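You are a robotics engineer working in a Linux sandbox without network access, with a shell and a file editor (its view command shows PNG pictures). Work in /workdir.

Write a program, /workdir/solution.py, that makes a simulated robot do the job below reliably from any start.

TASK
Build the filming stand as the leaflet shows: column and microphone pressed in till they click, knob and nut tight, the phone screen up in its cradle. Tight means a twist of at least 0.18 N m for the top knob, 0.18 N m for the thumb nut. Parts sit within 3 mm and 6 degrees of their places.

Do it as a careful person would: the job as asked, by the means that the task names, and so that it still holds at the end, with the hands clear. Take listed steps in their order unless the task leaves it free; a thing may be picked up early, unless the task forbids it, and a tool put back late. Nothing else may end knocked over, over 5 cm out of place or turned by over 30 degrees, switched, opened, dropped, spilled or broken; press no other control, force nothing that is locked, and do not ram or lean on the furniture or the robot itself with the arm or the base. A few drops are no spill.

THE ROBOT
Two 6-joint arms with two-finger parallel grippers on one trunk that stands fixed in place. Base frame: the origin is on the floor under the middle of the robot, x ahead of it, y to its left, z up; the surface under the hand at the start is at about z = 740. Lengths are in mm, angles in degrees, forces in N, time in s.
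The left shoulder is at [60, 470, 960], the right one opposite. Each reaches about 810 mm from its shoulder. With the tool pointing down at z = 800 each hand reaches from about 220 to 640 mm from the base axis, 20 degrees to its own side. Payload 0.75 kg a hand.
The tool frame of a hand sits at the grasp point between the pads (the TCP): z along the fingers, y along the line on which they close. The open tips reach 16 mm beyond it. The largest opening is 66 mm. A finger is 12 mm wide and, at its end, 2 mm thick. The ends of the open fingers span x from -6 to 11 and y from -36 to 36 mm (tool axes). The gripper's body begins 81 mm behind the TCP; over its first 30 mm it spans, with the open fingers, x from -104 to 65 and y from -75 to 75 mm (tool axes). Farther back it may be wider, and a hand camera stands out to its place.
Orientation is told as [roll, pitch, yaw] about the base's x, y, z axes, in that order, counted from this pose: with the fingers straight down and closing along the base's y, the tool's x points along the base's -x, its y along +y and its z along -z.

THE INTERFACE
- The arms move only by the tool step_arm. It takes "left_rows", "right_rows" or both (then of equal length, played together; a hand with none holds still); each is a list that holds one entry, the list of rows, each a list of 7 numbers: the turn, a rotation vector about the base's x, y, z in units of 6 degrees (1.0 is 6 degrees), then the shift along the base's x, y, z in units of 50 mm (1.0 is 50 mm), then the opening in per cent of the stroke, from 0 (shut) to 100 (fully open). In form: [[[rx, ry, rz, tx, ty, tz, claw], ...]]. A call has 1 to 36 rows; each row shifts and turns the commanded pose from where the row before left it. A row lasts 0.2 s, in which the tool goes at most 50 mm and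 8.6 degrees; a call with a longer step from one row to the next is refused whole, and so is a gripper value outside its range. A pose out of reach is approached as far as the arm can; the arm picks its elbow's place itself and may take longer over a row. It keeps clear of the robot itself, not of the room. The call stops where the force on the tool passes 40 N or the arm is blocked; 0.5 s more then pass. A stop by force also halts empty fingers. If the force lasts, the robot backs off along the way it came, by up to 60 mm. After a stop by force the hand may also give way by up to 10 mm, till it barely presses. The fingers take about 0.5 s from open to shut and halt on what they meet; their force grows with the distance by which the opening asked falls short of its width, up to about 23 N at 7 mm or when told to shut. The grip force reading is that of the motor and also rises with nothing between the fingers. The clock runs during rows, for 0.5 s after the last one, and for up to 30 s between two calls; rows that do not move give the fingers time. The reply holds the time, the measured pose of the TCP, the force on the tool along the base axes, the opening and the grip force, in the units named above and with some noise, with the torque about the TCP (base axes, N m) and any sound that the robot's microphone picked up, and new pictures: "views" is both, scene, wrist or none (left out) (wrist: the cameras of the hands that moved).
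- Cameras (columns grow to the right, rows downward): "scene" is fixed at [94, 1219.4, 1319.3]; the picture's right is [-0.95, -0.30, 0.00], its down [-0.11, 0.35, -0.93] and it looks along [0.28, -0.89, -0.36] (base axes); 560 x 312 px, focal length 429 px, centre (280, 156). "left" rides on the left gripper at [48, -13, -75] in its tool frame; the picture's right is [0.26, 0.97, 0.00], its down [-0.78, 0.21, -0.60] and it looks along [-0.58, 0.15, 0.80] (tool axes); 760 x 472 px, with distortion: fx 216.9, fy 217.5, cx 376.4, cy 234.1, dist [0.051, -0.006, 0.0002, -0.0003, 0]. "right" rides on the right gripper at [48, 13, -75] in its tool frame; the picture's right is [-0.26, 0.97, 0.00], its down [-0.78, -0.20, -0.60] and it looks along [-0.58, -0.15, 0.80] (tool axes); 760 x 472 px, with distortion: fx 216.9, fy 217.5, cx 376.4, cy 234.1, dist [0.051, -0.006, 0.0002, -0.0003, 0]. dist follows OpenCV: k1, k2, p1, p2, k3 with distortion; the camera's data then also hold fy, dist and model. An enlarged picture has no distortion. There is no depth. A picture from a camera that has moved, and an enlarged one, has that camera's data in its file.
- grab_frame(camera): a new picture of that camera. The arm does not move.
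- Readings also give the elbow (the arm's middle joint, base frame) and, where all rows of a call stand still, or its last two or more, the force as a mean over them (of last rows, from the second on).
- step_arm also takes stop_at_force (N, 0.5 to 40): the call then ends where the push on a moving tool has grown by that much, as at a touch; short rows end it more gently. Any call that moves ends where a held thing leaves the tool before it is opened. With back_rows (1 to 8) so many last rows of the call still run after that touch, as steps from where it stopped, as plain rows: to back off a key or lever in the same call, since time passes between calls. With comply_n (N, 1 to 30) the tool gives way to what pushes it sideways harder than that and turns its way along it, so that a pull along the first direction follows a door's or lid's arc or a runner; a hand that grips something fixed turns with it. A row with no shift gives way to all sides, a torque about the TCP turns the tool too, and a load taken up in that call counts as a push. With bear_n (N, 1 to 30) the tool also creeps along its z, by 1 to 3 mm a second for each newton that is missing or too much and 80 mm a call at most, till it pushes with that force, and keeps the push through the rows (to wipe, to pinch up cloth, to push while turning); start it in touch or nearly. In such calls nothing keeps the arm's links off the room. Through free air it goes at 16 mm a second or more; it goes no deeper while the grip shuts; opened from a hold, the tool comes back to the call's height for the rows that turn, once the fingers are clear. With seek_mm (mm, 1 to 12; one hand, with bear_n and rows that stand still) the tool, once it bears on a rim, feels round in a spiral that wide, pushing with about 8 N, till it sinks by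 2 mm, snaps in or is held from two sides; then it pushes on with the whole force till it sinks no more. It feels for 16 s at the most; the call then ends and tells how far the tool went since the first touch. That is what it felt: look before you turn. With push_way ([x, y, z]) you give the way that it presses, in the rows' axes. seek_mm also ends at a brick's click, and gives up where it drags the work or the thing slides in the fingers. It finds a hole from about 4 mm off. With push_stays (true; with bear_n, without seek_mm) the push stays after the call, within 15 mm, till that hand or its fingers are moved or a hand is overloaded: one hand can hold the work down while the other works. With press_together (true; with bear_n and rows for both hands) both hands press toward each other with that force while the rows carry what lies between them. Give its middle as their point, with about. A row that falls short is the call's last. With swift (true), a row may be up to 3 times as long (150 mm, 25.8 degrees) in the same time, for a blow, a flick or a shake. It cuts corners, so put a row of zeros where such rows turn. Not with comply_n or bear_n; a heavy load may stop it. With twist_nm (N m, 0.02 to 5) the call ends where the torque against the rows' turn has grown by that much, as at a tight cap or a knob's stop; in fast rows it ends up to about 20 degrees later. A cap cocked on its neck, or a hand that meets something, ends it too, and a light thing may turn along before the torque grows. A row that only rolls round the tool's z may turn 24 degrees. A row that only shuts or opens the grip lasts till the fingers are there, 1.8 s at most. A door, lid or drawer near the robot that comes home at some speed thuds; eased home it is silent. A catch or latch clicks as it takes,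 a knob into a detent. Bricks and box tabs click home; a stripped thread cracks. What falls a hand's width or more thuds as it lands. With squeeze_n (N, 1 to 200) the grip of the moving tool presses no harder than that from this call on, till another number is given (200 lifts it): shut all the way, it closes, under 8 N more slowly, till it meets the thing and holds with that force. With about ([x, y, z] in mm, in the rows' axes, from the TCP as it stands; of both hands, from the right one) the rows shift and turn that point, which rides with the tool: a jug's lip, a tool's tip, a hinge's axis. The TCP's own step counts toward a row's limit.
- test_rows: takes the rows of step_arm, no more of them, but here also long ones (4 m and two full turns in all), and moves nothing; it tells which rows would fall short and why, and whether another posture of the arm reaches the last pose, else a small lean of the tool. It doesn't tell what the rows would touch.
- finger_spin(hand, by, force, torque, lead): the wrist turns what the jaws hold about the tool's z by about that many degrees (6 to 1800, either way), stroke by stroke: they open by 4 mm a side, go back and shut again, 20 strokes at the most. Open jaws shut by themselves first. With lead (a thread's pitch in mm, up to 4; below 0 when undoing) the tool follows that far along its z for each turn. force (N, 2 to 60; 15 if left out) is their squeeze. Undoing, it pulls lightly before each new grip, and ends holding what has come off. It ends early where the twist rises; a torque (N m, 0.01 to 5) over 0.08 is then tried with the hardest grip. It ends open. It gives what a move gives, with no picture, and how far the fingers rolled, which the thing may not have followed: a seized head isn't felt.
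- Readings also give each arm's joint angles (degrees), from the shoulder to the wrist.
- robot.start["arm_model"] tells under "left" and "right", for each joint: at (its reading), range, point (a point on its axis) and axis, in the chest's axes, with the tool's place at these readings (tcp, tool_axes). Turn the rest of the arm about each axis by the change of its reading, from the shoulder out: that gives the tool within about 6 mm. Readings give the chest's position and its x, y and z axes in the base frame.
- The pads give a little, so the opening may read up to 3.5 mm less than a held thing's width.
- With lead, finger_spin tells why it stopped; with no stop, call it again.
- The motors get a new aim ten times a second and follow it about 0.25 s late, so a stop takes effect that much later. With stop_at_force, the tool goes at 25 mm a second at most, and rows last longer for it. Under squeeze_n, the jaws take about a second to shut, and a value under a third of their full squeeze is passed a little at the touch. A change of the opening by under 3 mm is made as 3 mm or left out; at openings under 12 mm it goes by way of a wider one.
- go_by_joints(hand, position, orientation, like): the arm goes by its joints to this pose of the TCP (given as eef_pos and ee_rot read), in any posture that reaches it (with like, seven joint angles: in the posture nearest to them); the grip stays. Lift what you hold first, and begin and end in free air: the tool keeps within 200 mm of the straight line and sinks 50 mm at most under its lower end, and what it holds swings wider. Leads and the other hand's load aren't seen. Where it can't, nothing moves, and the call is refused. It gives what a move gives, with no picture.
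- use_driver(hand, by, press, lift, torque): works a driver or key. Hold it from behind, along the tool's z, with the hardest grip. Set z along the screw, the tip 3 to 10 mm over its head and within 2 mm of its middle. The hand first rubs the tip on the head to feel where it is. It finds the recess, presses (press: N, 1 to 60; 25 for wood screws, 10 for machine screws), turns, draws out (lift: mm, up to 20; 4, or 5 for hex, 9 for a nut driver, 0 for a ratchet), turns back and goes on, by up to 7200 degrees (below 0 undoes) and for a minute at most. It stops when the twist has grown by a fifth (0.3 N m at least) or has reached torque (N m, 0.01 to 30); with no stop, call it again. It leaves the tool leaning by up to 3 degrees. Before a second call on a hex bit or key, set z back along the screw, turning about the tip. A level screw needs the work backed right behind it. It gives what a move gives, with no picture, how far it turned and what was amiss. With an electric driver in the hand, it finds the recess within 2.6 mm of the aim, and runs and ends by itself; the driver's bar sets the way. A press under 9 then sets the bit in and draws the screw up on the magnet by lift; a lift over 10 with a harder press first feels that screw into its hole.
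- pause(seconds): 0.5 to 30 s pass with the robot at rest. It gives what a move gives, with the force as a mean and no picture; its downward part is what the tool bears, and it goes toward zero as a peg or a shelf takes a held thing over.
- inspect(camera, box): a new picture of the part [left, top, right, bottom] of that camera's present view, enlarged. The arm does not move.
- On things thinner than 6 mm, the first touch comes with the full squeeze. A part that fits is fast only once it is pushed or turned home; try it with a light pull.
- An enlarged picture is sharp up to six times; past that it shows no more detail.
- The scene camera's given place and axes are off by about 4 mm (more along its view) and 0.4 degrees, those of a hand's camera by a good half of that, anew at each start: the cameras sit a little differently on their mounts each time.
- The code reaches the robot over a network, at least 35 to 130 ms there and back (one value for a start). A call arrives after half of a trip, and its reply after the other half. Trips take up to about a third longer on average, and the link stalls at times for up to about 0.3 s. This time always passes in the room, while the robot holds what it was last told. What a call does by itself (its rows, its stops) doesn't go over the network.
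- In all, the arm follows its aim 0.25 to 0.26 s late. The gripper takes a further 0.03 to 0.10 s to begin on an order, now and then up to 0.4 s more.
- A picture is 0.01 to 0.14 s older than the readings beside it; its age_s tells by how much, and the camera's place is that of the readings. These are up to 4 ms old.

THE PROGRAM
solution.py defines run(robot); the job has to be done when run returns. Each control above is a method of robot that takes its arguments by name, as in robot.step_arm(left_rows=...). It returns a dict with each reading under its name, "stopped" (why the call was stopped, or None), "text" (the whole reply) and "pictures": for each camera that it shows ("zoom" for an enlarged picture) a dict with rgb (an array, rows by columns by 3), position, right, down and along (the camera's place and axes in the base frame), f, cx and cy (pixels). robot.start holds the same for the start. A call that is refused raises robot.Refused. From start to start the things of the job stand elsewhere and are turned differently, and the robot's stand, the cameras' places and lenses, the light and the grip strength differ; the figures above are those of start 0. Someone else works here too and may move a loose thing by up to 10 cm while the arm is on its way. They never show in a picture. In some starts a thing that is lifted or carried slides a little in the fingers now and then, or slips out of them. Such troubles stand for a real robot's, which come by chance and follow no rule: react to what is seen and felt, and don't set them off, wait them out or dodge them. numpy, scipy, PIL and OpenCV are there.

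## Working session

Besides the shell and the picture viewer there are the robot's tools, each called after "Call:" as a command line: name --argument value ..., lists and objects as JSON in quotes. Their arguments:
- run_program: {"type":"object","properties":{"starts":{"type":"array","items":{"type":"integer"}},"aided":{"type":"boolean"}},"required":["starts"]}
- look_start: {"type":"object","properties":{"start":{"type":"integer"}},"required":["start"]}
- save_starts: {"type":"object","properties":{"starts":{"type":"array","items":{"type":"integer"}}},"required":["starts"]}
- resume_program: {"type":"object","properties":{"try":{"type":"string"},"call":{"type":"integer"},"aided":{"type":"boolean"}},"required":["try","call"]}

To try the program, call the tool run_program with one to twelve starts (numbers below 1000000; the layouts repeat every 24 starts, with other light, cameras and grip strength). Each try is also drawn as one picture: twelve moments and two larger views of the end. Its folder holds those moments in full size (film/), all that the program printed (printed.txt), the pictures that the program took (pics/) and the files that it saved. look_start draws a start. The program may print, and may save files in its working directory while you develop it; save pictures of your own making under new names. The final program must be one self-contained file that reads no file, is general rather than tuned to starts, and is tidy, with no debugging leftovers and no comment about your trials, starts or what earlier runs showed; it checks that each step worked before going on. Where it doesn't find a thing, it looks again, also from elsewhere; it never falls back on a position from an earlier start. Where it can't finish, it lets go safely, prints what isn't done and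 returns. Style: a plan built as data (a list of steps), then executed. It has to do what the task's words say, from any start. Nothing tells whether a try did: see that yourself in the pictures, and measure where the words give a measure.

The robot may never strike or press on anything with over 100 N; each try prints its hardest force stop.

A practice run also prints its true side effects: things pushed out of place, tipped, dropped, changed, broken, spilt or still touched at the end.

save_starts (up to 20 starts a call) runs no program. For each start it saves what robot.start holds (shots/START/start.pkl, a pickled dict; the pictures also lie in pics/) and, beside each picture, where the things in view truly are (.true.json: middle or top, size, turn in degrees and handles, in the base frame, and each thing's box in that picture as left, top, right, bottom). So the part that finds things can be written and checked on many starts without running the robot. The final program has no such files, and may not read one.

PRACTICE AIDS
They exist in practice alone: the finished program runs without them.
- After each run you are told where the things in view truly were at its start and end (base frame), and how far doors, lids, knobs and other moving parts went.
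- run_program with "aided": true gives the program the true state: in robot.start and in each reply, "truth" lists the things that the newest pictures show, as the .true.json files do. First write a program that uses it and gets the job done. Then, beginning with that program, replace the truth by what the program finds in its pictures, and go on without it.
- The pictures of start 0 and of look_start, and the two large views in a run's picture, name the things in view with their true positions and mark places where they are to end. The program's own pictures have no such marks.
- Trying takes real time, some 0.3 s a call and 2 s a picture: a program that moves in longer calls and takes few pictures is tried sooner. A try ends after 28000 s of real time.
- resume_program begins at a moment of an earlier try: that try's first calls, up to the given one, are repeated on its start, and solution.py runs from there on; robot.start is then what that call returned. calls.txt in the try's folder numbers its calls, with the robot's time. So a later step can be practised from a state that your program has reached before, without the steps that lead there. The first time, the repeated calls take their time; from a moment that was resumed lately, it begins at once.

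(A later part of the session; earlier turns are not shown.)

```bash
cd /workdir && cat src/e_arm.py src/d_kin.py
```

```text
# ---------------------------------------------------------------------------
# One arm: its readings, its calibration, its camera and its soft joints
# ---------------------------------------------------------------------------
PINCH = np.array([3.6, 0.0, 11.0])


class Trouble(Exception):
    """Something did not go as planned; the step may be tried again."""


class Blocked(Trouble):
    """There is no free way for an arm; it has not moved."""


def camera_pose(picture):
    axes = np.array([picture["right"], picture["down"], picture["along"]]).T
    return pose(picture["position"], Rotation.from_matrix(axes).as_matrix())


def orientation(angles):
    return pose(R=Rotation.from_euler("xyz", angles, degrees=True).as_matrix()) @ DOWN


class Shot:
    """Pictures from one posture of an arm, with a camera of their own that stays when the arm goes on."""

    def __init__(self, arm, views):
        self.arm, self.q, self.views = arm, arm.q, views
        self.camera = Body("camera", None, arm.camera.world)
        blinders = [Body(body.name, body.shape, inv(self.camera.T) @ body.world, self.camera)
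                    for body in arm.blinders + [arm.held] * bool(arm.held)]
        for view in views:
            view.camera, view.blinders = self.camera, blinders

    @cached_property
    def open(self):
        """A mask of the first view at a quarter of its size: 1 where the robot doesn't hide the table."""
        view = self.views[0]
        uv = np.stack(np.meshgrid(*(np.arange(0, n, 4) for n in view.size)), -1)
        hidden = view.hidden(view.ground(uv.reshape(-1, 2)), []).reshape(uv.shape[:2])
        return cv2.erode(np.float32(~hidden), None)

    def sees(self, point, hiders):
        view = self.views[0]
        return view.inside(view.project(point), 8) and not view.hidden(point[None], hiders)[0]


class Lag:
    """How far the aims of soft joints must lie from where they are to be. It is learnt as the arm moves.

    Its terms: three weights that make the arm sag, then each joint's dead band, then what is left over."""
    STIFFNESS = np.radians([70, 300, 260, 58, 45, 12])

    def __init__(self):
        self.terms = np.array([16, 6, 2.1, 0.14, 0.72, 0.45, 0.2, 0.2, 0.1, 0, -0.1, 0.5, 0, -0.1, 0])
        self.doubt = np.diag([3, 1, 0.3, 0.05, 0.15, 0.12, 0.1, 0.1, 0.1, 0.1, 0.3, 0.5, 0.2, 0.2, 0.2]) ** 2

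    def slopes(self, q, ways):
        sag = -weighing(q) / self.STIFFNESS[:, None]
        each = np.eye(6) + 0 * sag[..., :1]
        return np.concatenate([sag, each * np.asarray(ways)[..., None], each], -1)

    def aim(self, q, ways=0):
        """The aims for these postures, reached with the joints going these ways (-1 to 1)."""
        return q + self.slopes(q, ways) @ self.terms

    def learn(self, aim, q, ways, gone):
        """Takes in where an aim has brought the arm in free air, so many degrees from where it was."""
        back, slopes = np.linalg.inv(jacobian(q)), self.slopes(q, ways)
        wander = 0.25 * back[:, :3]
        self.doubt[9:, 9:] += (wander @ wander.T + np.eye(6) * 0.05 ** 2) * min(0.05 + gone / 12, 3)
        slack = 0.07 + (1 - np.abs(ways)) * (self.terms[3:9] + 0.2)
        noise = back @ np.diag([0.7] * 3 + [0.1] * 3) ** 2 @ back.T + np.diag(slack ** 2)
        surprise, spread = aim - self.aim(q, ways), slopes @ self.doubt @ slopes.T + noise
        spread *= max(1, surprise @ np.linalg.solve(spread, surprise) / 30)
        gain = self.doubt @ slopes.T @ np.linalg.inv(spread)
        self.terms = self.terms + gain @ surprise
        self.terms[3:9] = self.terms[3:9].clip(0.03)
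        self.doubt -= gain @ slopes @ self.doubt

    def reload(self):
        """The hand has taken up or let go of something."""
        self.doubt[2, 2] += 0.5 ** 2


class Arm:
    STROKE = 66.0
    # Standard deviations of the calibration's unknowns: the shoulder's pose, the joints' zeros, the camera's mount
    DOUBT = np.array([25, 25, 4, 0.7, 0.7, 3, 1.5, 0.7, 0.7, 3, 1.5, 4, 2, 2, 2, 0.25, 0.25, 0.25])

    def __init__(self, robot, side, pair):
        self.robot, self.side, self.pair = robot, side, pair
        pair.append(self)
        self.sign = 1 if side == "right" else -1
        self.signs = np.array([self.sign, 1, 1, self.sign, 1, self.sign])
        model, chest = robot.start["arm_model"][side], np.array(robot.start["chest position"])
        self.shoulder = pose(chest + model["point"][1])
        tool = pose(chest + model["tcp"], Rotation.from_matrix(np.array(model["tool_axes"]).T).as_matrix())
        self.told_mount = inv(tool) @ camera_pose(robot.start["pictures"][side])
        self.lens = View(robot.start["pictures"][side], None)
        self.hand = Body("hand", palm_shape(self.sign))
        self.camera = Body("camera", None, self.told_mount, self.hand)
        self.fingers = [Body("finger", finger_shape(s), parent=self.hand) for s in (-1, 1)]
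        self.links = [Body("upper arm", UPPER_ARM_SHAPE), Body("forearm", FOREARM_SHAPE)]
        self.told_root, self.errors, self.fixes = self.shoulder, np.zeros(18), []
        self.root, self.trim = self.shoulder, np.eye(4)
        self.held, self.hold, self.clicks, self.lag = None, None, 0, Lag()
        self.read(robot.start)
        self.aim, self.opening, self.astray = self.q.copy(), self.width, True

    @property
    def other(self):
        return next(arm for arm in self.pair if arm is not self)

    @property
    def bodies(self):
        return [self.hand, *self.fingers, *self.links] + [self.held] * bool(self.held)

    @property
    def blinders(self):
        """The robot's bodies that may hide something from this arm's camera."""
        return self.fingers + self.other.bodies

    # Readings and calibration

    def read(self, reply):
        self.width, self.force = reply[self.side + "_width"], np.array(reply[self.side + "_contact_force"])
        self.moment = np.array(reply[self.side + "_moment"])
        self.q = np.delete(reply[self.side + "_joint angles"], 2) * self.signs
        self.refine(shifted(orientation(reply[self.side + "_ee_rot"]), reply[self.side + "_eef_pos"]), 0.1)

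    def refine(self, tool, turn_noise):
        """Sharpens the joint readings by a reading of the tool's pose and moves the arm's bodies there."""
        J, weights = jacobian(self.q), 1 / np.array([0.07] * 3 + [turn_noise] * 3) ** 2
        miss = gap(self.shoulder @ tool_pose(self.q), tool)
        self.q = self.q + np.linalg.solve(J.T @ (J * weights[:, None]) + np.eye(6) / 0.2 ** 2, J.T @ (weights * miss))
        self.update()

    def update(self):
        chain = self.frames(self.q)
        self.links[0].T, self.links[1].T, self.hand.T = chain[1], chain[2], chain[-1]
        for finger, s in zip(self.fingers, (-1, 1)):
            finger.T = pose(Y * s * self.width / 2)

    def frames(self, q):
        *joints, tool = frames(np.asarray(q) + self.errors[6:12])
        return [self.root @ T for T in joints + [tool @ self.trim]]

    def joints(self, T):
        """The readings at which the tool truly is at T."""
        return joints_for(inv(self.root) @ T @ inv(self.trim)) - self.errors[6:12]

    def movers(self, q, opening, load=None):
        """The arm's shapes with their poses in these postures; load is a shape with its pose in the hand."""
        chain = self.frames(np.atleast_2d(q))
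        parts = [(self.hand.shape, np.eye(4))] + ([load] if load else [])
        parts += [(finger.shape, pose(Y * s * opening / 2)) for finger, s in zip(self.fingers, (-1, 1))]
        return [(shape, chain[-1] @ T) for shape, T in parts] + [(FOREARM_SHAPE, chain[2])]

    @property
    def load(self):
        return self.held and (self.held.shape, self.held.T)

    def camera_at(self, q, errors):
        return nudged(self.told_root, errors[:6]) @ tool_pose(q + errors[6:12]) @ nudged(self.told_mount, errors[12:])

    def camera_slopes(self, q):
        here = self.camera_at(q, self.errors)
        return np.stack([gap(here, self.camera_at(q, self.errors + 0.01 * step)) * 100 for step in np.eye(18)], -1)

    def calibrate(self):
        """Finds the errors that explain where the camera was seen to be: fixes of readings, pose and covariance."""
        for _ in range(4):
            H = np.diag(1 / self.DOUBT ** 2)
            g = -H @ self.errors
            if self.fixes:
                q, seen, spread = map(np.array, zip(*self.fixes))
                weights = np.linalg.inv(spread + np.diag([0.3] * 3 + [0.08] * 3) ** 2)
                slopes, miss = self.camera_slopes(q), gap(self.camera_at(q, self.errors), seen)
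                weights /= 1 + np.einsum("ni,nij,nj->n", miss, weights, miss)[:, None, None] / 100 * (_ > 1)
                H = H + np.einsum("nia,nij,njb->ab", slopes, weights, slopes)
                g = g + np.einsum("nia,nij,nj->a", slopes, weights, miss)
            self.errors = self.errors + np.linalg.solve(H, g)
        self.root, self.camera.T = nudged(self.told_root, self.errors[:6]), nudged(self.told_mount, self.errors[12:])
        self.trim = np.eye(4)
        self.update()

    def keep_trim(self):
        """Takes the hand's pose, as a fit has left it, for true till the next long move."""
        self.trim = self.trim @ inv(self.frames(self.q)[-1]) @ self.hand.T

    # Pictures

    def picture(self, points=None):
        """The camera's whole view, or an enlarged one of these points."""
        if points is None:
            picture = self.robot.grab_frame(camera=self.side)["pictures"][self.side]
        else:
            size = self.lens.size
            uv = self.lens.pixels(apply(inv(self.camera.world), points)).clip(0, size)
            half = size / 2 * np.clip((np.ptp(uv, axis=0) / size).max() + 0.03, 1 / 6, 0.95)
            middle = ((uv.min(0) + uv.max(0)) / 2).clip(half, size - half)
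            box = [int(v) for v in (*(middle - half), *(middle + half))]
            picture = self.robot.inspect(camera=self.side, box=box)["pictures"]["zoom"]
        self.refine(camera_pose(picture) @ inv(self.told_mount), 0.02)
        view = View(picture, self.camera)
        view.blinders = self.blinders
        return view

    # Motion

    def call(self, method, **arguments):
        try:
            reply = getattr(self.robot, method)(**arguments)
        except self.robot.Refused as refusal:
            raise Trouble(f"the {self.side} arm refused a move ({refusal})") from refusal
        for arm in self.pair:
            arm.read(reply)
        self.clicks += len(re.findall("snap|click", "".join(re.findall("heard:.*", reply["text"]))))
        return reply

    def sync(self):
        """In free air: gives the arm an aim that is known exactly, a little over where it is."""
        aim = self.lag.aim(self.q) - (0, 3, 0, 0, 0, 0)
        T = self.shoulder @ tool_pose(aim)
        angles = Rotation.from_matrix((T @ DOWN)[:3, :3]).as_euler("xyz", degrees=True)
        with suppress(Trouble):
            reply = self.call("go_by_joints", hand=self.side, position=T[:3, 3].tolist(), orientation=angles.tolist(),
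                              like=np.insert(aim * self.signs, 2, 0).tolist())
            self.astray = bool(reply["stopped"])
            self.aim = self.q.copy() if self.astray else aim

    def send(self, aims, openings=None):
        """Plays these joint aims, a row each, with these openings or with the one that the fingers have."""
        poses = tool_pose(np.vstack([self.aim, aims]))
        rows, openings = [], [self.opening] * len(aims) if openings is None else openings
        for step, self.opening in zip(gap(poses[:-1], poses[1:]), openings):
            n = int(max(norm(step[:3]) / 48, norm(step[3:]) / 8.3)) + 1
            claw = float(np.clip(100 * self.opening / self.STROKE, 0, 100))
            rows += [[*(step[3:] / 6 / n).tolist(), *(step[:3] / 50 / n).tolist(), claw]] * n
        for start in range(0, len(rows), 36):
            reply = self.call("step_arm", **{self.side + "_rows": [rows[start:start + 36]]})
            if reply["stopped"]:
                self.aim, self.astray = self.q.copy(), True
                raise Trouble(f"the {self.side} arm was stopped ({reply['stopped']})")
        self.aim = np.array(aims[-1])

    def follow(self, path, free=True, openings=None):
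        """Goes through these postures, a row each. In free air the lag is learnt."""
        start = self.q
        if leeway(path).min() < min(leeway(start), 0) - 4:
            raise Blocked(f"the {self.side} arm can't reach that far")
        ways = np.clip(np.diff(np.vstack([start, path]), axis=0) / 0.04, -1, 1)
        aims = self.lag.aim(path, ways)
        self.send(np.vstack([aims, aims[-1]]), None if openings is None else [*openings, openings[-1]])
        if free:
            self.lag.learn(self.aim, self.q, ways[-1], norm((self.q - start) * (1, 1, 1, 0.5, 0.5, 0.2)))

    def trace(self, tools, pace, free=True):
        """Goes from the first of these poses through the others, at so many millimetres a row and no joint hurrying."""
        path, steps = self.joints(tools), np.linalg.norm(gap(tools[:-1], tools[1:]).reshape(-1, 2, 3), axis=2)
        rows = np.hstack([steps / (pace, min(0.75 * pace, 6)), np.abs(np.diff(path, axis=0)) / 7]).max(1)
        self.follow(paced(path, rows), free)

    def glide(self, goal, pace, free=True):
        """Goes straight to a pose."""
        self.trace(between(self.hand.T, goal, 12), pace, free)

    def settle(self, goal, tolerance, tries, way=Z):
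        """Comes to a pose afresh from that way till the tool lies within the tolerance across it; returns the miss."""
        q = self.joints(goal)
        run_up, least = self.joints(shifted(goal, 6 * way)) - q, np.array([0.15, 0.35, 0.4, 0.35, 0.35, 0.3])
        outward = np.where(way @ self.root[:3, :3] @ jacobian(q)[:3] < 0, -1, 1)
        run_up = np.where(np.abs(run_up) < least, outward * least, run_up)
        for _ in range(tries):
            self.follow(q + np.outer((1, 1, 0.5, 0), run_up))
            miss = apply(self.hand.T, PINCH) - apply(goal, PINCH)
            note("  try", miss, self.q - q, np.sign(run_up), q.round())
            if norm(np.cross(miss, way)) < tolerance and abs(miss @ way) < 1.6:
                break
        return miss

    def push(self, q, force):
        """How far beyond a posture the aim must lie for the fingertips to exert this force."""
        J, R = jacobian(q + self.errors[6:12]), self.root[:3, :3]
        torque = np.cross(self.hand.T[:3, :3] @ PINCH / 1000, force)
        return (np.degrees(J[:3].T @ (force @ R)) / 1000 + J[3:].T @ (torque @ R)) / Lag.STIFFNESS

    def bear_down(self, start, force):
        """Presses down where the tool touched at the pose start, stirring a little; returns how far it had sunk."""
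        sunk = (apply(start, PINCH) - apply(self.hand.T, PINCH))[2]
        q = self.joints(shifted(start, -sunk * Z))
        if leeway(q) < -8:
            raise Trouble(f"the {self.side} arm can't reach that far")
        aim = self.lag.aim(q, np.sign(self.push(q, -Z)))
        self.send([aim + self.push(q, push) for push in (*circle(2, -force, n=4), -force * Z)])
        return sunk

    def relax(self):
        """Stays where it is and presses no more."""
        self.send(np.linspace(self.aim, self.lag.aim(self.q), 4)[1:])

    def stroke(self, axis, start, angle, opening):
        """Turns the tool from the pose start clockwise about the z of a frame, opens it and goes back a little higher.

        Returns the torque that the turn met at its end, and how far the tool was then pulled aside."""
        tools = axis @ spin(2, np.linspace(0, -angle, int(angle / 3) + 2)) @ inv(axis) @ start
        tools = tools[:max(2, np.append(leeway(self.joints(tools)) > -3, False).argmin())]
        self.trace(shifted(tools, -Z), 8, free=False)
        lever = (self.hand.place - axis[:3, 3]) @ self.root[:3, :3] / 1000
        torque, aside = (self.moment + np.cross(lever, self.force))[2], gap(tools[-1], self.hand.T)[:2]
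        note("stroke", torque, self.force, gap(tools[-1], self.hand.T).round(1), self.other.force, self.width)
        self.grip(opening)
        self.trace(shifted(tools, np.outer(np.minimum(np.arange(len(tools)), 2.5), Z))[::-1], 8)
        return torque, aside

    def grip(self, opening):
        self.send([self.aim], [opening])
# ---------------------------------------------------------------------------
# Kinematics of one arm, from its shoulder: waist, shoulder, elbow, forearm roll, wrist pitch, wrist roll
# ---------------------------------------------------------------------------
UPPER_ARM, FOREARM, HAND = np.array([60.0, 0.0, 300.0]), 300.0, 199.7
JOINT_AXES, JOINT_OFFSETS = (2, 1, 1, 0, 1, 0), (0 * X, 0 * X, UPPER_ARM, 0 * X, FOREARM * X, 0 * X)
TOOL = pose(HAND * X, spin(1, 90))
JOINT_LOW = np.array([-120, -80, 26, -160, 14, -167])
JOINT_HIGH = np.array([120, 68.5, 168, 160, 108, 167])


def frames(q):
    """The frames of the six joints, then that of the tool, for one posture or many."""
    angles = np.asarray(q, float) - (0, 0, 90, 0, 0, 0)
    T, result = np.eye(4), []
    for i, (axis, offset) in enumerate(zip(JOINT_AXES, JOINT_OFFSETS)):
        T = T @ shifted(spin(axis, angles[..., i]), offset)
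        result.append(T)
    return result + [T @ TOOL]


def tool_pose(q):
    return frames(q)[-1]


def jacobian(q):
    """The tool's step (mm, degrees) for a degree of each joint."""
    *joints, tool = frames(q)
    axes = np.array([T[:3, axis] for T, axis in zip(joints, JOINT_AXES)])
    levers = tool[:3, 3] - np.array([T[:3, 3] for T in joints])
    return np.vstack([np.radians(np.cross(axes, levers)).T, axes.T])


def weighing(q):
    """The torque (N m) on each joint from a newton that hangs at the elbow, at the wrist and at the tool."""
    chain = frames(q)
    return np.stack([np.stack([(np.cross(Z, chain[k][..., :3, 3] - T[..., :3, 3]) * T[..., :3, axis]).sum(-1) * (j < k)
                               for k in (2, 4, 6)], -1) for j, (T, axis) in enumerate(zip(chain, JOINT_AXES))], -2) / 1000


def joints_for(T):
    """Joint angles that put the tool at T (NaN out of reach), elbow up and wrist bent forward."""
    wrist = T[..., :3, 3] - HAND * T[..., :3, 2]
    upper, span = norm(UPPER_ARM), np.linalg.norm(wrist, axis=-1)
    span = np.where((span > 60) & (span < upper + FOREARM), span, np.nan)
    rise = np.arcsin(wrist[..., 2] / span)
    lean = 90 - np.degrees(rise + np.arccos((upper ** 2 + span ** 2 - FOREARM ** 2) / (2 * upper * span)))
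    droop = np.degrees(np.arccos((FOREARM ** 2 + span ** 2 - upper ** 2) / (2 * FOREARM * span)) - rise)
    waist = np.degrees(np.arctan2(wrist[..., 1], wrist[..., 0]))
    shoulder = lean - np.degrees(np.arctan2(UPPER_ARM[0], UPPER_ARM[2]))
    W = spin(1, -droop) @ spin(2, -waist) @ T @ spin(1, -90)
    roll, pitch, twirl = np.degrees([np.arctan2(W[..., 1, 0], -W[..., 2, 0]), np.arccos(W[..., 0, 0].clip(-1, 1)),
                                     np.arctan2(W[..., 0, 1], W[..., 0, 2])])
    return np.stack([waist, shoulder, droop + 90 - shoulder, roll, pitch, twirl], -1)


def paced(path, rows):
    """The postures, a row each, along a path whose pieces are to take so many rows."""
    clock = np.concatenate([[0], np.cumsum(np.nan_to_num(rows) + 1e-4)])
    ticks = np.linspace(0, clock[-1], int(clock[-1]) + 2)[1:]
    return np.stack([np.interp(ticks, clock, joint) for joint in path.T], 1)


def leeway(q):
    """How many degrees the joints keep from their limits (below 0 beyond them or out of reach)."""
    return np.nan_to_num(np.minimum(q - JOINT_LOW, JOINT_HIGH - q).min(-1), nan=-99.0)
```

```bash
cd /workdir && cat dev/x28.py; cat dev/x27.py; cat dev/ed.py; cat dv.sh build.sh; ls dev | head -80; grep -n "def yaw_of" -A4 src/a_geom.py; grep -n "CRADLE_AT" src/b_parts.py | head -3
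```

```text
import sys,os; sys.path.insert(0,'dev')
from st import *
for s in sys.argv[2:]:
    run=f'{sys.argv[1]}_start{s}'; b=state(run,2); b1=state(run,1); base=b.room.built[0]
    c0,c1=[pickle.load(open(f'runs/{run}/state_{k}.pkl','rb'))['calls'] for k in (1,2)]
    T={t['name']:t for t in pickle.load(open(f'runs/{run}/truth_1.pkl','rb'))[0]}
    out=[]
    R=sends(run)
    for r in R:
        if c0-9<r['call']<=c1 and (r['who'][0] in('bear_down','grip','relax') or r['who'][2:3]==['glide']):
            arm=[a for a in b.room.arms if a.side==r['side']][0]; H=inv(base.T)@arm.frames(r['q'])[-1]
            out.append('%s%s%.1f'%(r['side'][0],r['who'][0][0],wrap(np.degrees(np.arctan2(H[1,1],H[0,1])),90)))
    print(s,'true',wrap(T['square column']['yaw'],90),'base %.1f'%yaw_of(base.T),'lean %.0f'%(180-tilt_of(H)),' '.join(out))
import pickle,sys,glob,numpy as np,os
np.set_printoptions(precision=1,suppress=True,linewidth=200)
def wrap(a,p): return (a+p/2)%p-p/2
for d in sorted(glob.glob('runs/%s_start*'%sys.argv[1])):
    if not os.path.exists(d+'/truth_19.pkl'): continue
    print(d)
    for k in (1,8,10,15,16,19):
        T={}
        for L in pickle.load(open(d+'/truth_%d.pkl'%k,'rb')):
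            for t in L or []: T[t['name']]=t
        out=[]
        for n,p in (('stand base',90),('square column',90),('short spacer',90),('lamp yoke',90),('long spacer',90),('camera boom',90),('thick washer',0),('phone cradle',90),('phone',90)):
            t=T.get(n)
            if t and (t['centre'][2]>800 or 'base' in n): out.append('%s %d,%d %s'%(n.split()[-1][:5],*t['centre'][:2],'%.0f'%wrap(t['yaw'],p) if p else '%.0f'%t['yaw']))
        print('  ',k,' | '.join(out))
def sub(path,a,b,n=1):
    path='/workdir/src/'+path if '/' not in path else path
    s=open(path).read(); assert a in s,(path,a); open(path,'w').write(s.replace(a,b) if n==0 else s.replace(a,b,n))
def cut(path,a,b,new):
    path='/workdir/src/'+path if '/' not in path else path
    s=open(path).read(); i=s.index(a); j=s.index(b,i+1) if b else len(s); open(path,'w').write(s[:i]+new+s[j:])
#!/bin/bash
# usage: dv.sh LIMIT [RUN K] [skip list]
cd /workdir; if [ -n "$2" ] && [ "$2" != - ]; then R="('$2',$3)"; else R=None; fi
echo "LIMIT=$1; RESUME=$R; SKIP=[$4]" > dev/cfg.py; ./build.sh dev/hook.py dev/cfg.py dev/lim.py $5
#!/bin/bash
# usage: build.sh [extra files]
cd /workdir; python3 - "$@" <<'PY'
import sys,glob
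open('solution.py','w').write('\n\n'.join(open(f).read().rstrip('\n')+'\n' for f in sorted(glob.glob('src/*.py'))+sys.argv[1:]))
PY
python3 -m py_compile solution.py && wc -l solution.py
a3.py
ba1.pkl
ba1.py
ba2.pkl
ba2.py
c2.py
cache_0.pkl
cache_1.pkl
cache_13.pkl
cache_4.pkl
cache_5.pkl
cache_7.pkl
cache_8.pkl
cache_9.pkl
cal1.py
cfg.py
common.py
e1.py
e2.py
e3.py
ed.py
err1.py
err2.py
f1.py
found_0.pkl
found_1.pkl
found_13.pkl
found_4.pkl
found_5.pkl
found_7.pkl
found_8.pkl
found_9.pkl
fs.py
g1.py
g2.py
g3.py
grav.py
grav2.py
hook.py
hook_rec.py
k1.py
k2.py
k3.py
kp.py
leaf.py
leaf_a.png
leaf_b.png
leaf_b2.png
lf.py
lf2.py
lf3.py
lib0.py
lib1.py
lim.py
m1.py
mock.py
o2.py
ortho.py
p1.py
p2.py
p9.py
plat.py
prep.py
pshapes.py
s1.py
scenes.png
sheet.png
sheet.py
snaps.py
st.py
stress.sh
tab.py
thaw.py
top.py
x1.py
x10.py
x11.py
x12.py
x13.py
x14.py
91:def yaw_of(T):
92-    return float(np.degrees(np.arctan2(T[1, 0] - T[0, 1], T[0, 0] + T[1, 1])))
93-
94-
95-def tilt_of(T):
8:LAMP_HOLE, BOOM_STUD, CRADLE_AT, PITCH = np.array([-53.7, 95.8]), 55.2, -89.8, 1.25
59:    for x in (CRADLE_AT - 14, CRADLE_AT + 14):
```

```bash
cd /workdir && cat src/a_geom.py
```

```text
import re
from contextlib import suppress
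from copy import copy
from dataclasses import dataclass
from functools import cache, cached_property, lru_cache

import cv2
import numpy as np
from scipy.optimize import minimize
from scipy.spatial import ConvexHull, cKDTree
from scipy.spatial.transform import Rotation

# ---------------------------------------------------------------------------
# Poses: 4x4 matrices, millimetres and degrees
# ---------------------------------------------------------------------------
X, Y, Z = np.eye(3)
DOWN = np.diag([-1.0, 1.0, -1.0, 1.0])


def unit(v):
    return np.asarray(v, float) / (np.linalg.norm(v, axis=-1, keepdims=True) + 1e-12)


def norm(v):
    return float(np.linalg.norm(v))


def turn(vector):
    """Rotation matrix of a rotation vector in degrees."""
    return cv2.Rodrigues(np.radians(np.asarray(vector, float)))[0]


def turn_of(T):
    return np.degrees(Rotation.from_matrix(T[..., :3, :3]).as_rotvec())


def pose(p=(0, 0, 0), R=None):
    T = np.eye(4)
    T[:3, 3] = p
    if R is not None:
        T[:3, :3] = R[:3, :3]
    return T


def spin(axis, angles):
    """Poses turned about axis 0, 1 or 2 by one angle or by each of many."""
    i, j = (axis + 1) % 3, (axis + 2) % 3
    T = np.zeros(np.shape(angles) + (4, 4))
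    T[..., axis, axis] = T[..., 3, 3] = 1
    T[..., i, i] = T[..., j, j] = np.cos(np.radians(angles))
    T[..., j, i] = np.sin(np.radians(angles))
    T[..., i, j] = -T[..., j, i]
    return T


def inv(T):
    result = T.copy()
    result[..., :3, :3] = np.swapaxes(T[..., :3, :3], -1, -2)
    result[..., :3, 3] = -(T[..., :3, :3] * T[..., :3, 3:]).sum(-2)
    return result


def apply(T, points):
    """One point or many, carried by one pose or by each of many."""
    points = np.asarray(points, float)
    place = T[..., :3, 3] if points.ndim == 1 else T[..., None, :3, 3]
    return points @ np.swapaxes(T[..., :3, :3], -1, -2) + place


def shifted(T, by):
    result = T + np.zeros(np.shape(by)[:-1] + (4, 4))
    result[..., :3, 3] += by
    return result


def nudged(T, step):
    """T shifted by step[:3] and turned about its own origin by step[3:] (outer axes)."""
    return pose(T[:3, 3] + step[:3], turn(step[3:]) @ T[:3, :3])


def gap(A, B):
    """The step that nudges A into B."""
    return np.concatenate([B[..., :3, 3] - A[..., :3, 3], turn_of(B @ inv(A))], -1)


def between(A, B, count):
    """So many poses on the straight way from A to B, both included."""
    return np.array([nudged(A, step) for step in np.linspace(0, gap(A, B), count)])


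def yaw_of(T):
    return float(np.degrees(np.arctan2(T[1, 0] - T[0, 1], T[0, 0] + T[1, 1])))


def tilt_of(T):
    return float(np.degrees(np.arccos(np.clip(T[2, 2], -1, 1))))


def wrap(angle, period=360.0):
    return (angle + period / 2) % period - period / 2


def aimed(azimuth, tilt):
    """The tool leaning from straight down toward an azimuth, its camera underneath."""
    return spin(2, azimuth) @ spin(1, -np.asarray(tilt, float)) @ DOWN


# ---------------------------------------------------------------------------
# Shapes: convex solids (for hiding and collision) and the edges a camera sees
# ---------------------------------------------------------------------------
STEP, LINE = 0, 1


def rect(x0, x1, y0, y1, z):
    return [(x0, y0, z), (x1, y0, z), (x1, y1, z), (x0, y1, z)]


def square(width, z, x=0.0, y=0.0):
    return rect(x - width / 2, x + width / 2, y - width / 2, y + width / 2, z)


def circle(radius, z, x=0.0, y=0.0, n=24):
    a = np.arange(n) * 2 * np.pi / n
    return np.stack([x + radius * np.cos(a), y + radius * np.sin(a), np.full(n, float(z))], 1)


class Shape:
    def __init__(self, spacing=1.0, halo=-0.35, berth=0.0):
        """spacing: of its edge points; halo: how much more than itself it hides; berth: the room it is given."""
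        self.spacing, self.halo, self.berth = spacing, halo, berth
        self.corners, self.limbs, self.bends = [], [], []
        self.points, self.tangents, self.kinds = np.zeros((0, 3)), np.zeros((0, 3)), np.zeros(0, int)

    def count(self, length):
        return max(2, int(length / self.spacing))

    def _edges(self, points, tangents, kind):
        self.points = np.vstack([self.points, points])
        self.tangents = np.vstack([self.tangents, np.broadcast_to(tangents, points.shape)])
        self.kinds = np.append(self.kinds, np.full(len(points), kind))

    def line(self, a, b, kind=STEP):
        a, b = np.array(a, float), np.array(b, float)
        length = norm(b - a)
        margin = min(0.25, 1.2 / length)
        self._edges(a + np.linspace(margin, 1 - margin, self.count(length))[:, None] * (b - a), unit(b - a), kind)
        return self

    def loop(self, corners, kind=STEP):
        for a, b in zip(corners, list(corners[1:]) + [corners[0]]):
            self.line(a, b, kind)
        return self

    def ring(self, radius, z, x=0.0, y=0.0):
        rim = circle(1, 0, n=max(20, self.count(6.3 * radius)))
        self._edges(rim * radius + (x, y, z), np.cross(Z, rim), STEP)
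        return self

    def solid(self, corners):
        self.corners.append(np.array(corners, float))
        return self

    def prism(self, bottom, top, foot=True):
        self.solid(list(bottom) + list(top)).loop(top)
        for a, b in zip(bottom, top):
            self.line(a, b)
        return self.loop(bottom) if foot else self

    def box(self, x0, x1, y0, y1, z0, z1, foot=True):
        return self.prism(rect(x0, x1, y0, y1, z0), rect(x0, x1, y0, y1, z1), foot)

    def post(self, width, z0, z1, x=0.0, y=0.0, foot=True):
        return self.prism(square(width, z0, x, y), square(width, z1, x, y), foot)

    def lathe(self, profile, rings=(), x=0.0, y=0.0):
        """A convex turned body; profile holds (radius, z), rings the entries that are sharp edges."""
        self.solid(np.vstack([circle(r, z, x, y, 12) for r, z in profile]))
        self.limbs += [(x, y, *a, *b) for a, b in zip(profile, profile[1:]) if abs(b[1] - a[1]) > 0.3]
        normals = [(0, -1), *(np.diff(profile, axis=0)[:, ::-1] * (1, -1)), (0, 1)]
        for i, (r, z) in enumerate(profile):
            if i in rings:
                self.ring(r, z, x, y)
            elif i:
                rim = circle(1, 0, n=self.count(6.3 * r))
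                self.bends.append((rim * r + (x, y, z), rim, *(rim * out + up * Z for out, up in normals[i:i + 2])))
        return self

    def rod(self, radius, z0, z1, x=0.0, y=0.0, rings=(0, 1)):
        return self.lathe([(radius, z0), (radius, z1)], rings, x, y)

    @cached_property
    def planes(self):
        """For each solid: its faces (n, d with n.x + d < 0 inside), its middle and its half size."""
        result = []
        for corners in self.corners:
            low, high = corners.min(0), corners.max(0)
            box = np.hstack([np.vstack([np.eye(3), -np.eye(3)]), np.concatenate([-high, low])[:, None]])
            faces = np.unique(np.round(np.vstack([ConvexHull(corners).equations, box]), 4) + 0.0, axis=0)
            result.append((faces, (low + high) / 2, (high - low) / 2))
        return result

    @cached_property
    def hull(self):
        corners = np.vstack(self.corners)
        return corners[ConvexHull(corners).vertices]

    @cached_property
    def middle(self):
        return (self.hull.min(0) + self.hull.max(0)) / 2

    @cached_property
    def radius(self):
        return np.linalg.norm(self.hull - self.middle, axis=1).max()

    @cached_property
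    def skin(self):
        """Points all over the surface, the corners and edges first."""
        spacing, edges, faces = np.clip(self.radius / 10, 3.5, 25), [], []
        for corners in self.corners:
            for a, b, c in corners[ConvexHull(corners).simplices]:
                n = int(2 * max(norm(a - b), norm(b - c), norm(c - a)) / spacing) + 1
                i, j = np.nonzero(np.add.outer(np.arange(n + 1), np.arange(n + 1)) <= n)
                points = (np.outer(i, a) + np.outer(j, b) + np.outer(n - i - j, c)) / n
                edges.append(points[i * j * (n - i - j) == 0])
                faces.append(points)
        points = np.vstack(self.corners + edges + faces)
        tree, covered, kept = cKDTree(points), np.zeros(len(points), bool), []
        for i in range(len(points)):
            if not covered[i]:
                kept.append(i)
                covered[tree.query_ball_point(points[i], 0.9 * spacing)] = True
        return np.vstack([points[kept], self.hull])

    def outline(self, eye):
        """Edge points, tangents and kinds for an eye at this place in the shape's own frame."""
        points, tangents, kinds = [self.points], [self.tangents], [self.kinds]
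        for rim, outward, below, above in self.bends:
            grazed = ((eye - rim) * below).sum(1) * ((eye - rim) * above).sum(1) < 0
            points.append(rim[grazed])
            tangents.append(np.cross(Z, outward[grazed]))
            kinds.append(np.full(grazed.sum(), STEP))
        for x, y, r0, z0, r1, z1 in self.limbs:
            slope = (r1 - r0) / (z1 - z0)
            cosine = (r0 + slope * (eye[2] - z0)) / (np.hypot(eye[0] - x, eye[1] - y) + 1e-9)
            if abs(cosine) >= 1:
                continue
            share = np.linspace(0.12, 0.88, self.count(1.5 * np.hypot(r1 - r0, z1 - z0)))[:, None]
            for side in (-1, 1):
                a = np.arctan2(eye[1] - y, eye[0] - x) + side * np.arccos(cosine)
                p0, p1 = (np.array([x + r * np.cos(a), y + r * np.sin(a), z]) for r, z in ((r0, z0), (r1, z1)))
                points.append(p0 + share * (p1 - p0))
                tangents.append(np.tile(unit(p1 - p0), (len(share), 1)))
                kinds.append(np.full(len(share), STEP))
        return np.vstack(points), np.vstack(tangents), np.concatenate(kinds)

    def hides(self, points, eye, grow):
        """Which of the points (own frame) lie behind or in a solid that is grown by so much."""
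        hidden = np.zeros(len(points), bool)
        ray = eye - points
        square_length = (ray ** 2).sum(1)
        for faces, middle, half in self.planes:
            along = np.clip(((middle - points) * ray).sum(1) / square_length, 0, 1)
            miss = ((points + along[:, None] * ray - middle) ** 2).sum(1)
            near = np.flatnonzero((miss < (norm(half) + max(grow, 0)) ** 2) & ~hidden)
            if len(near):
                height = points[near] @ faces[:, :3].T + faces[:, 3] - grow
                rate = ray[near] @ faces[:, :3].T + 1e-9
                cross = -height / rate
                enter = np.where(rate < 0, cross, 0).max(1)
                leave = np.where(rate > 0, cross, 1).min(1)
                hidden[near] = np.maximum(enter, 0) < np.minimum(leave, 1)
        return hidden

    def distance(self, points, cap):
        """About how far each point (own frame) lies outside the solids, cap at the most."""
        result = np.full(points.shape[:-1], float(cap))
        for faces, middle, half in self.planes:
            offset = np.abs(points - middle) - half
            near = (offset[..., 0] < cap) & (offset[..., 1] < cap) & (offset[..., 2] < cap)
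            if near.any():
                result[near] = np.minimum(result[near], (faces[:, :3] @ points[near].T + faces[:, 3:]).max(0))
        return result


def clearance(movers, obstacles, cap):
    """How near shapes come to the obstacles (cap at the most); movers holds each shape with its many poses."""
    result = np.full(len(movers[0][1]), float(cap))
    middles = np.array([apply(poses, shape.middle) for shape, poses in movers])
    sizes = np.array([shape.radius + shape.berth for shape, _ in movers])[:, None]
    for body in obstacles:
        back, other = inv(body.world), body.shape
        bounds = other.distance(apply(back, middles), 400) - sizes - other.berth
        for (shape, poses), bound in zip(movers, bounds):
            near, berth = bound < result, shape.berth + other.berth
            if near.any():
                if shape.radius < other.radius:
                    distance = other.distance(apply(back @ poses[near], shape.skin), cap + berth)
                else:
                    distance = shape.distance(apply(inv(back @ poses[near]), other.skin), cap + berth)
                result[near] = np.minimum(result[near], distance.min(1) - berth)
    return result
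```

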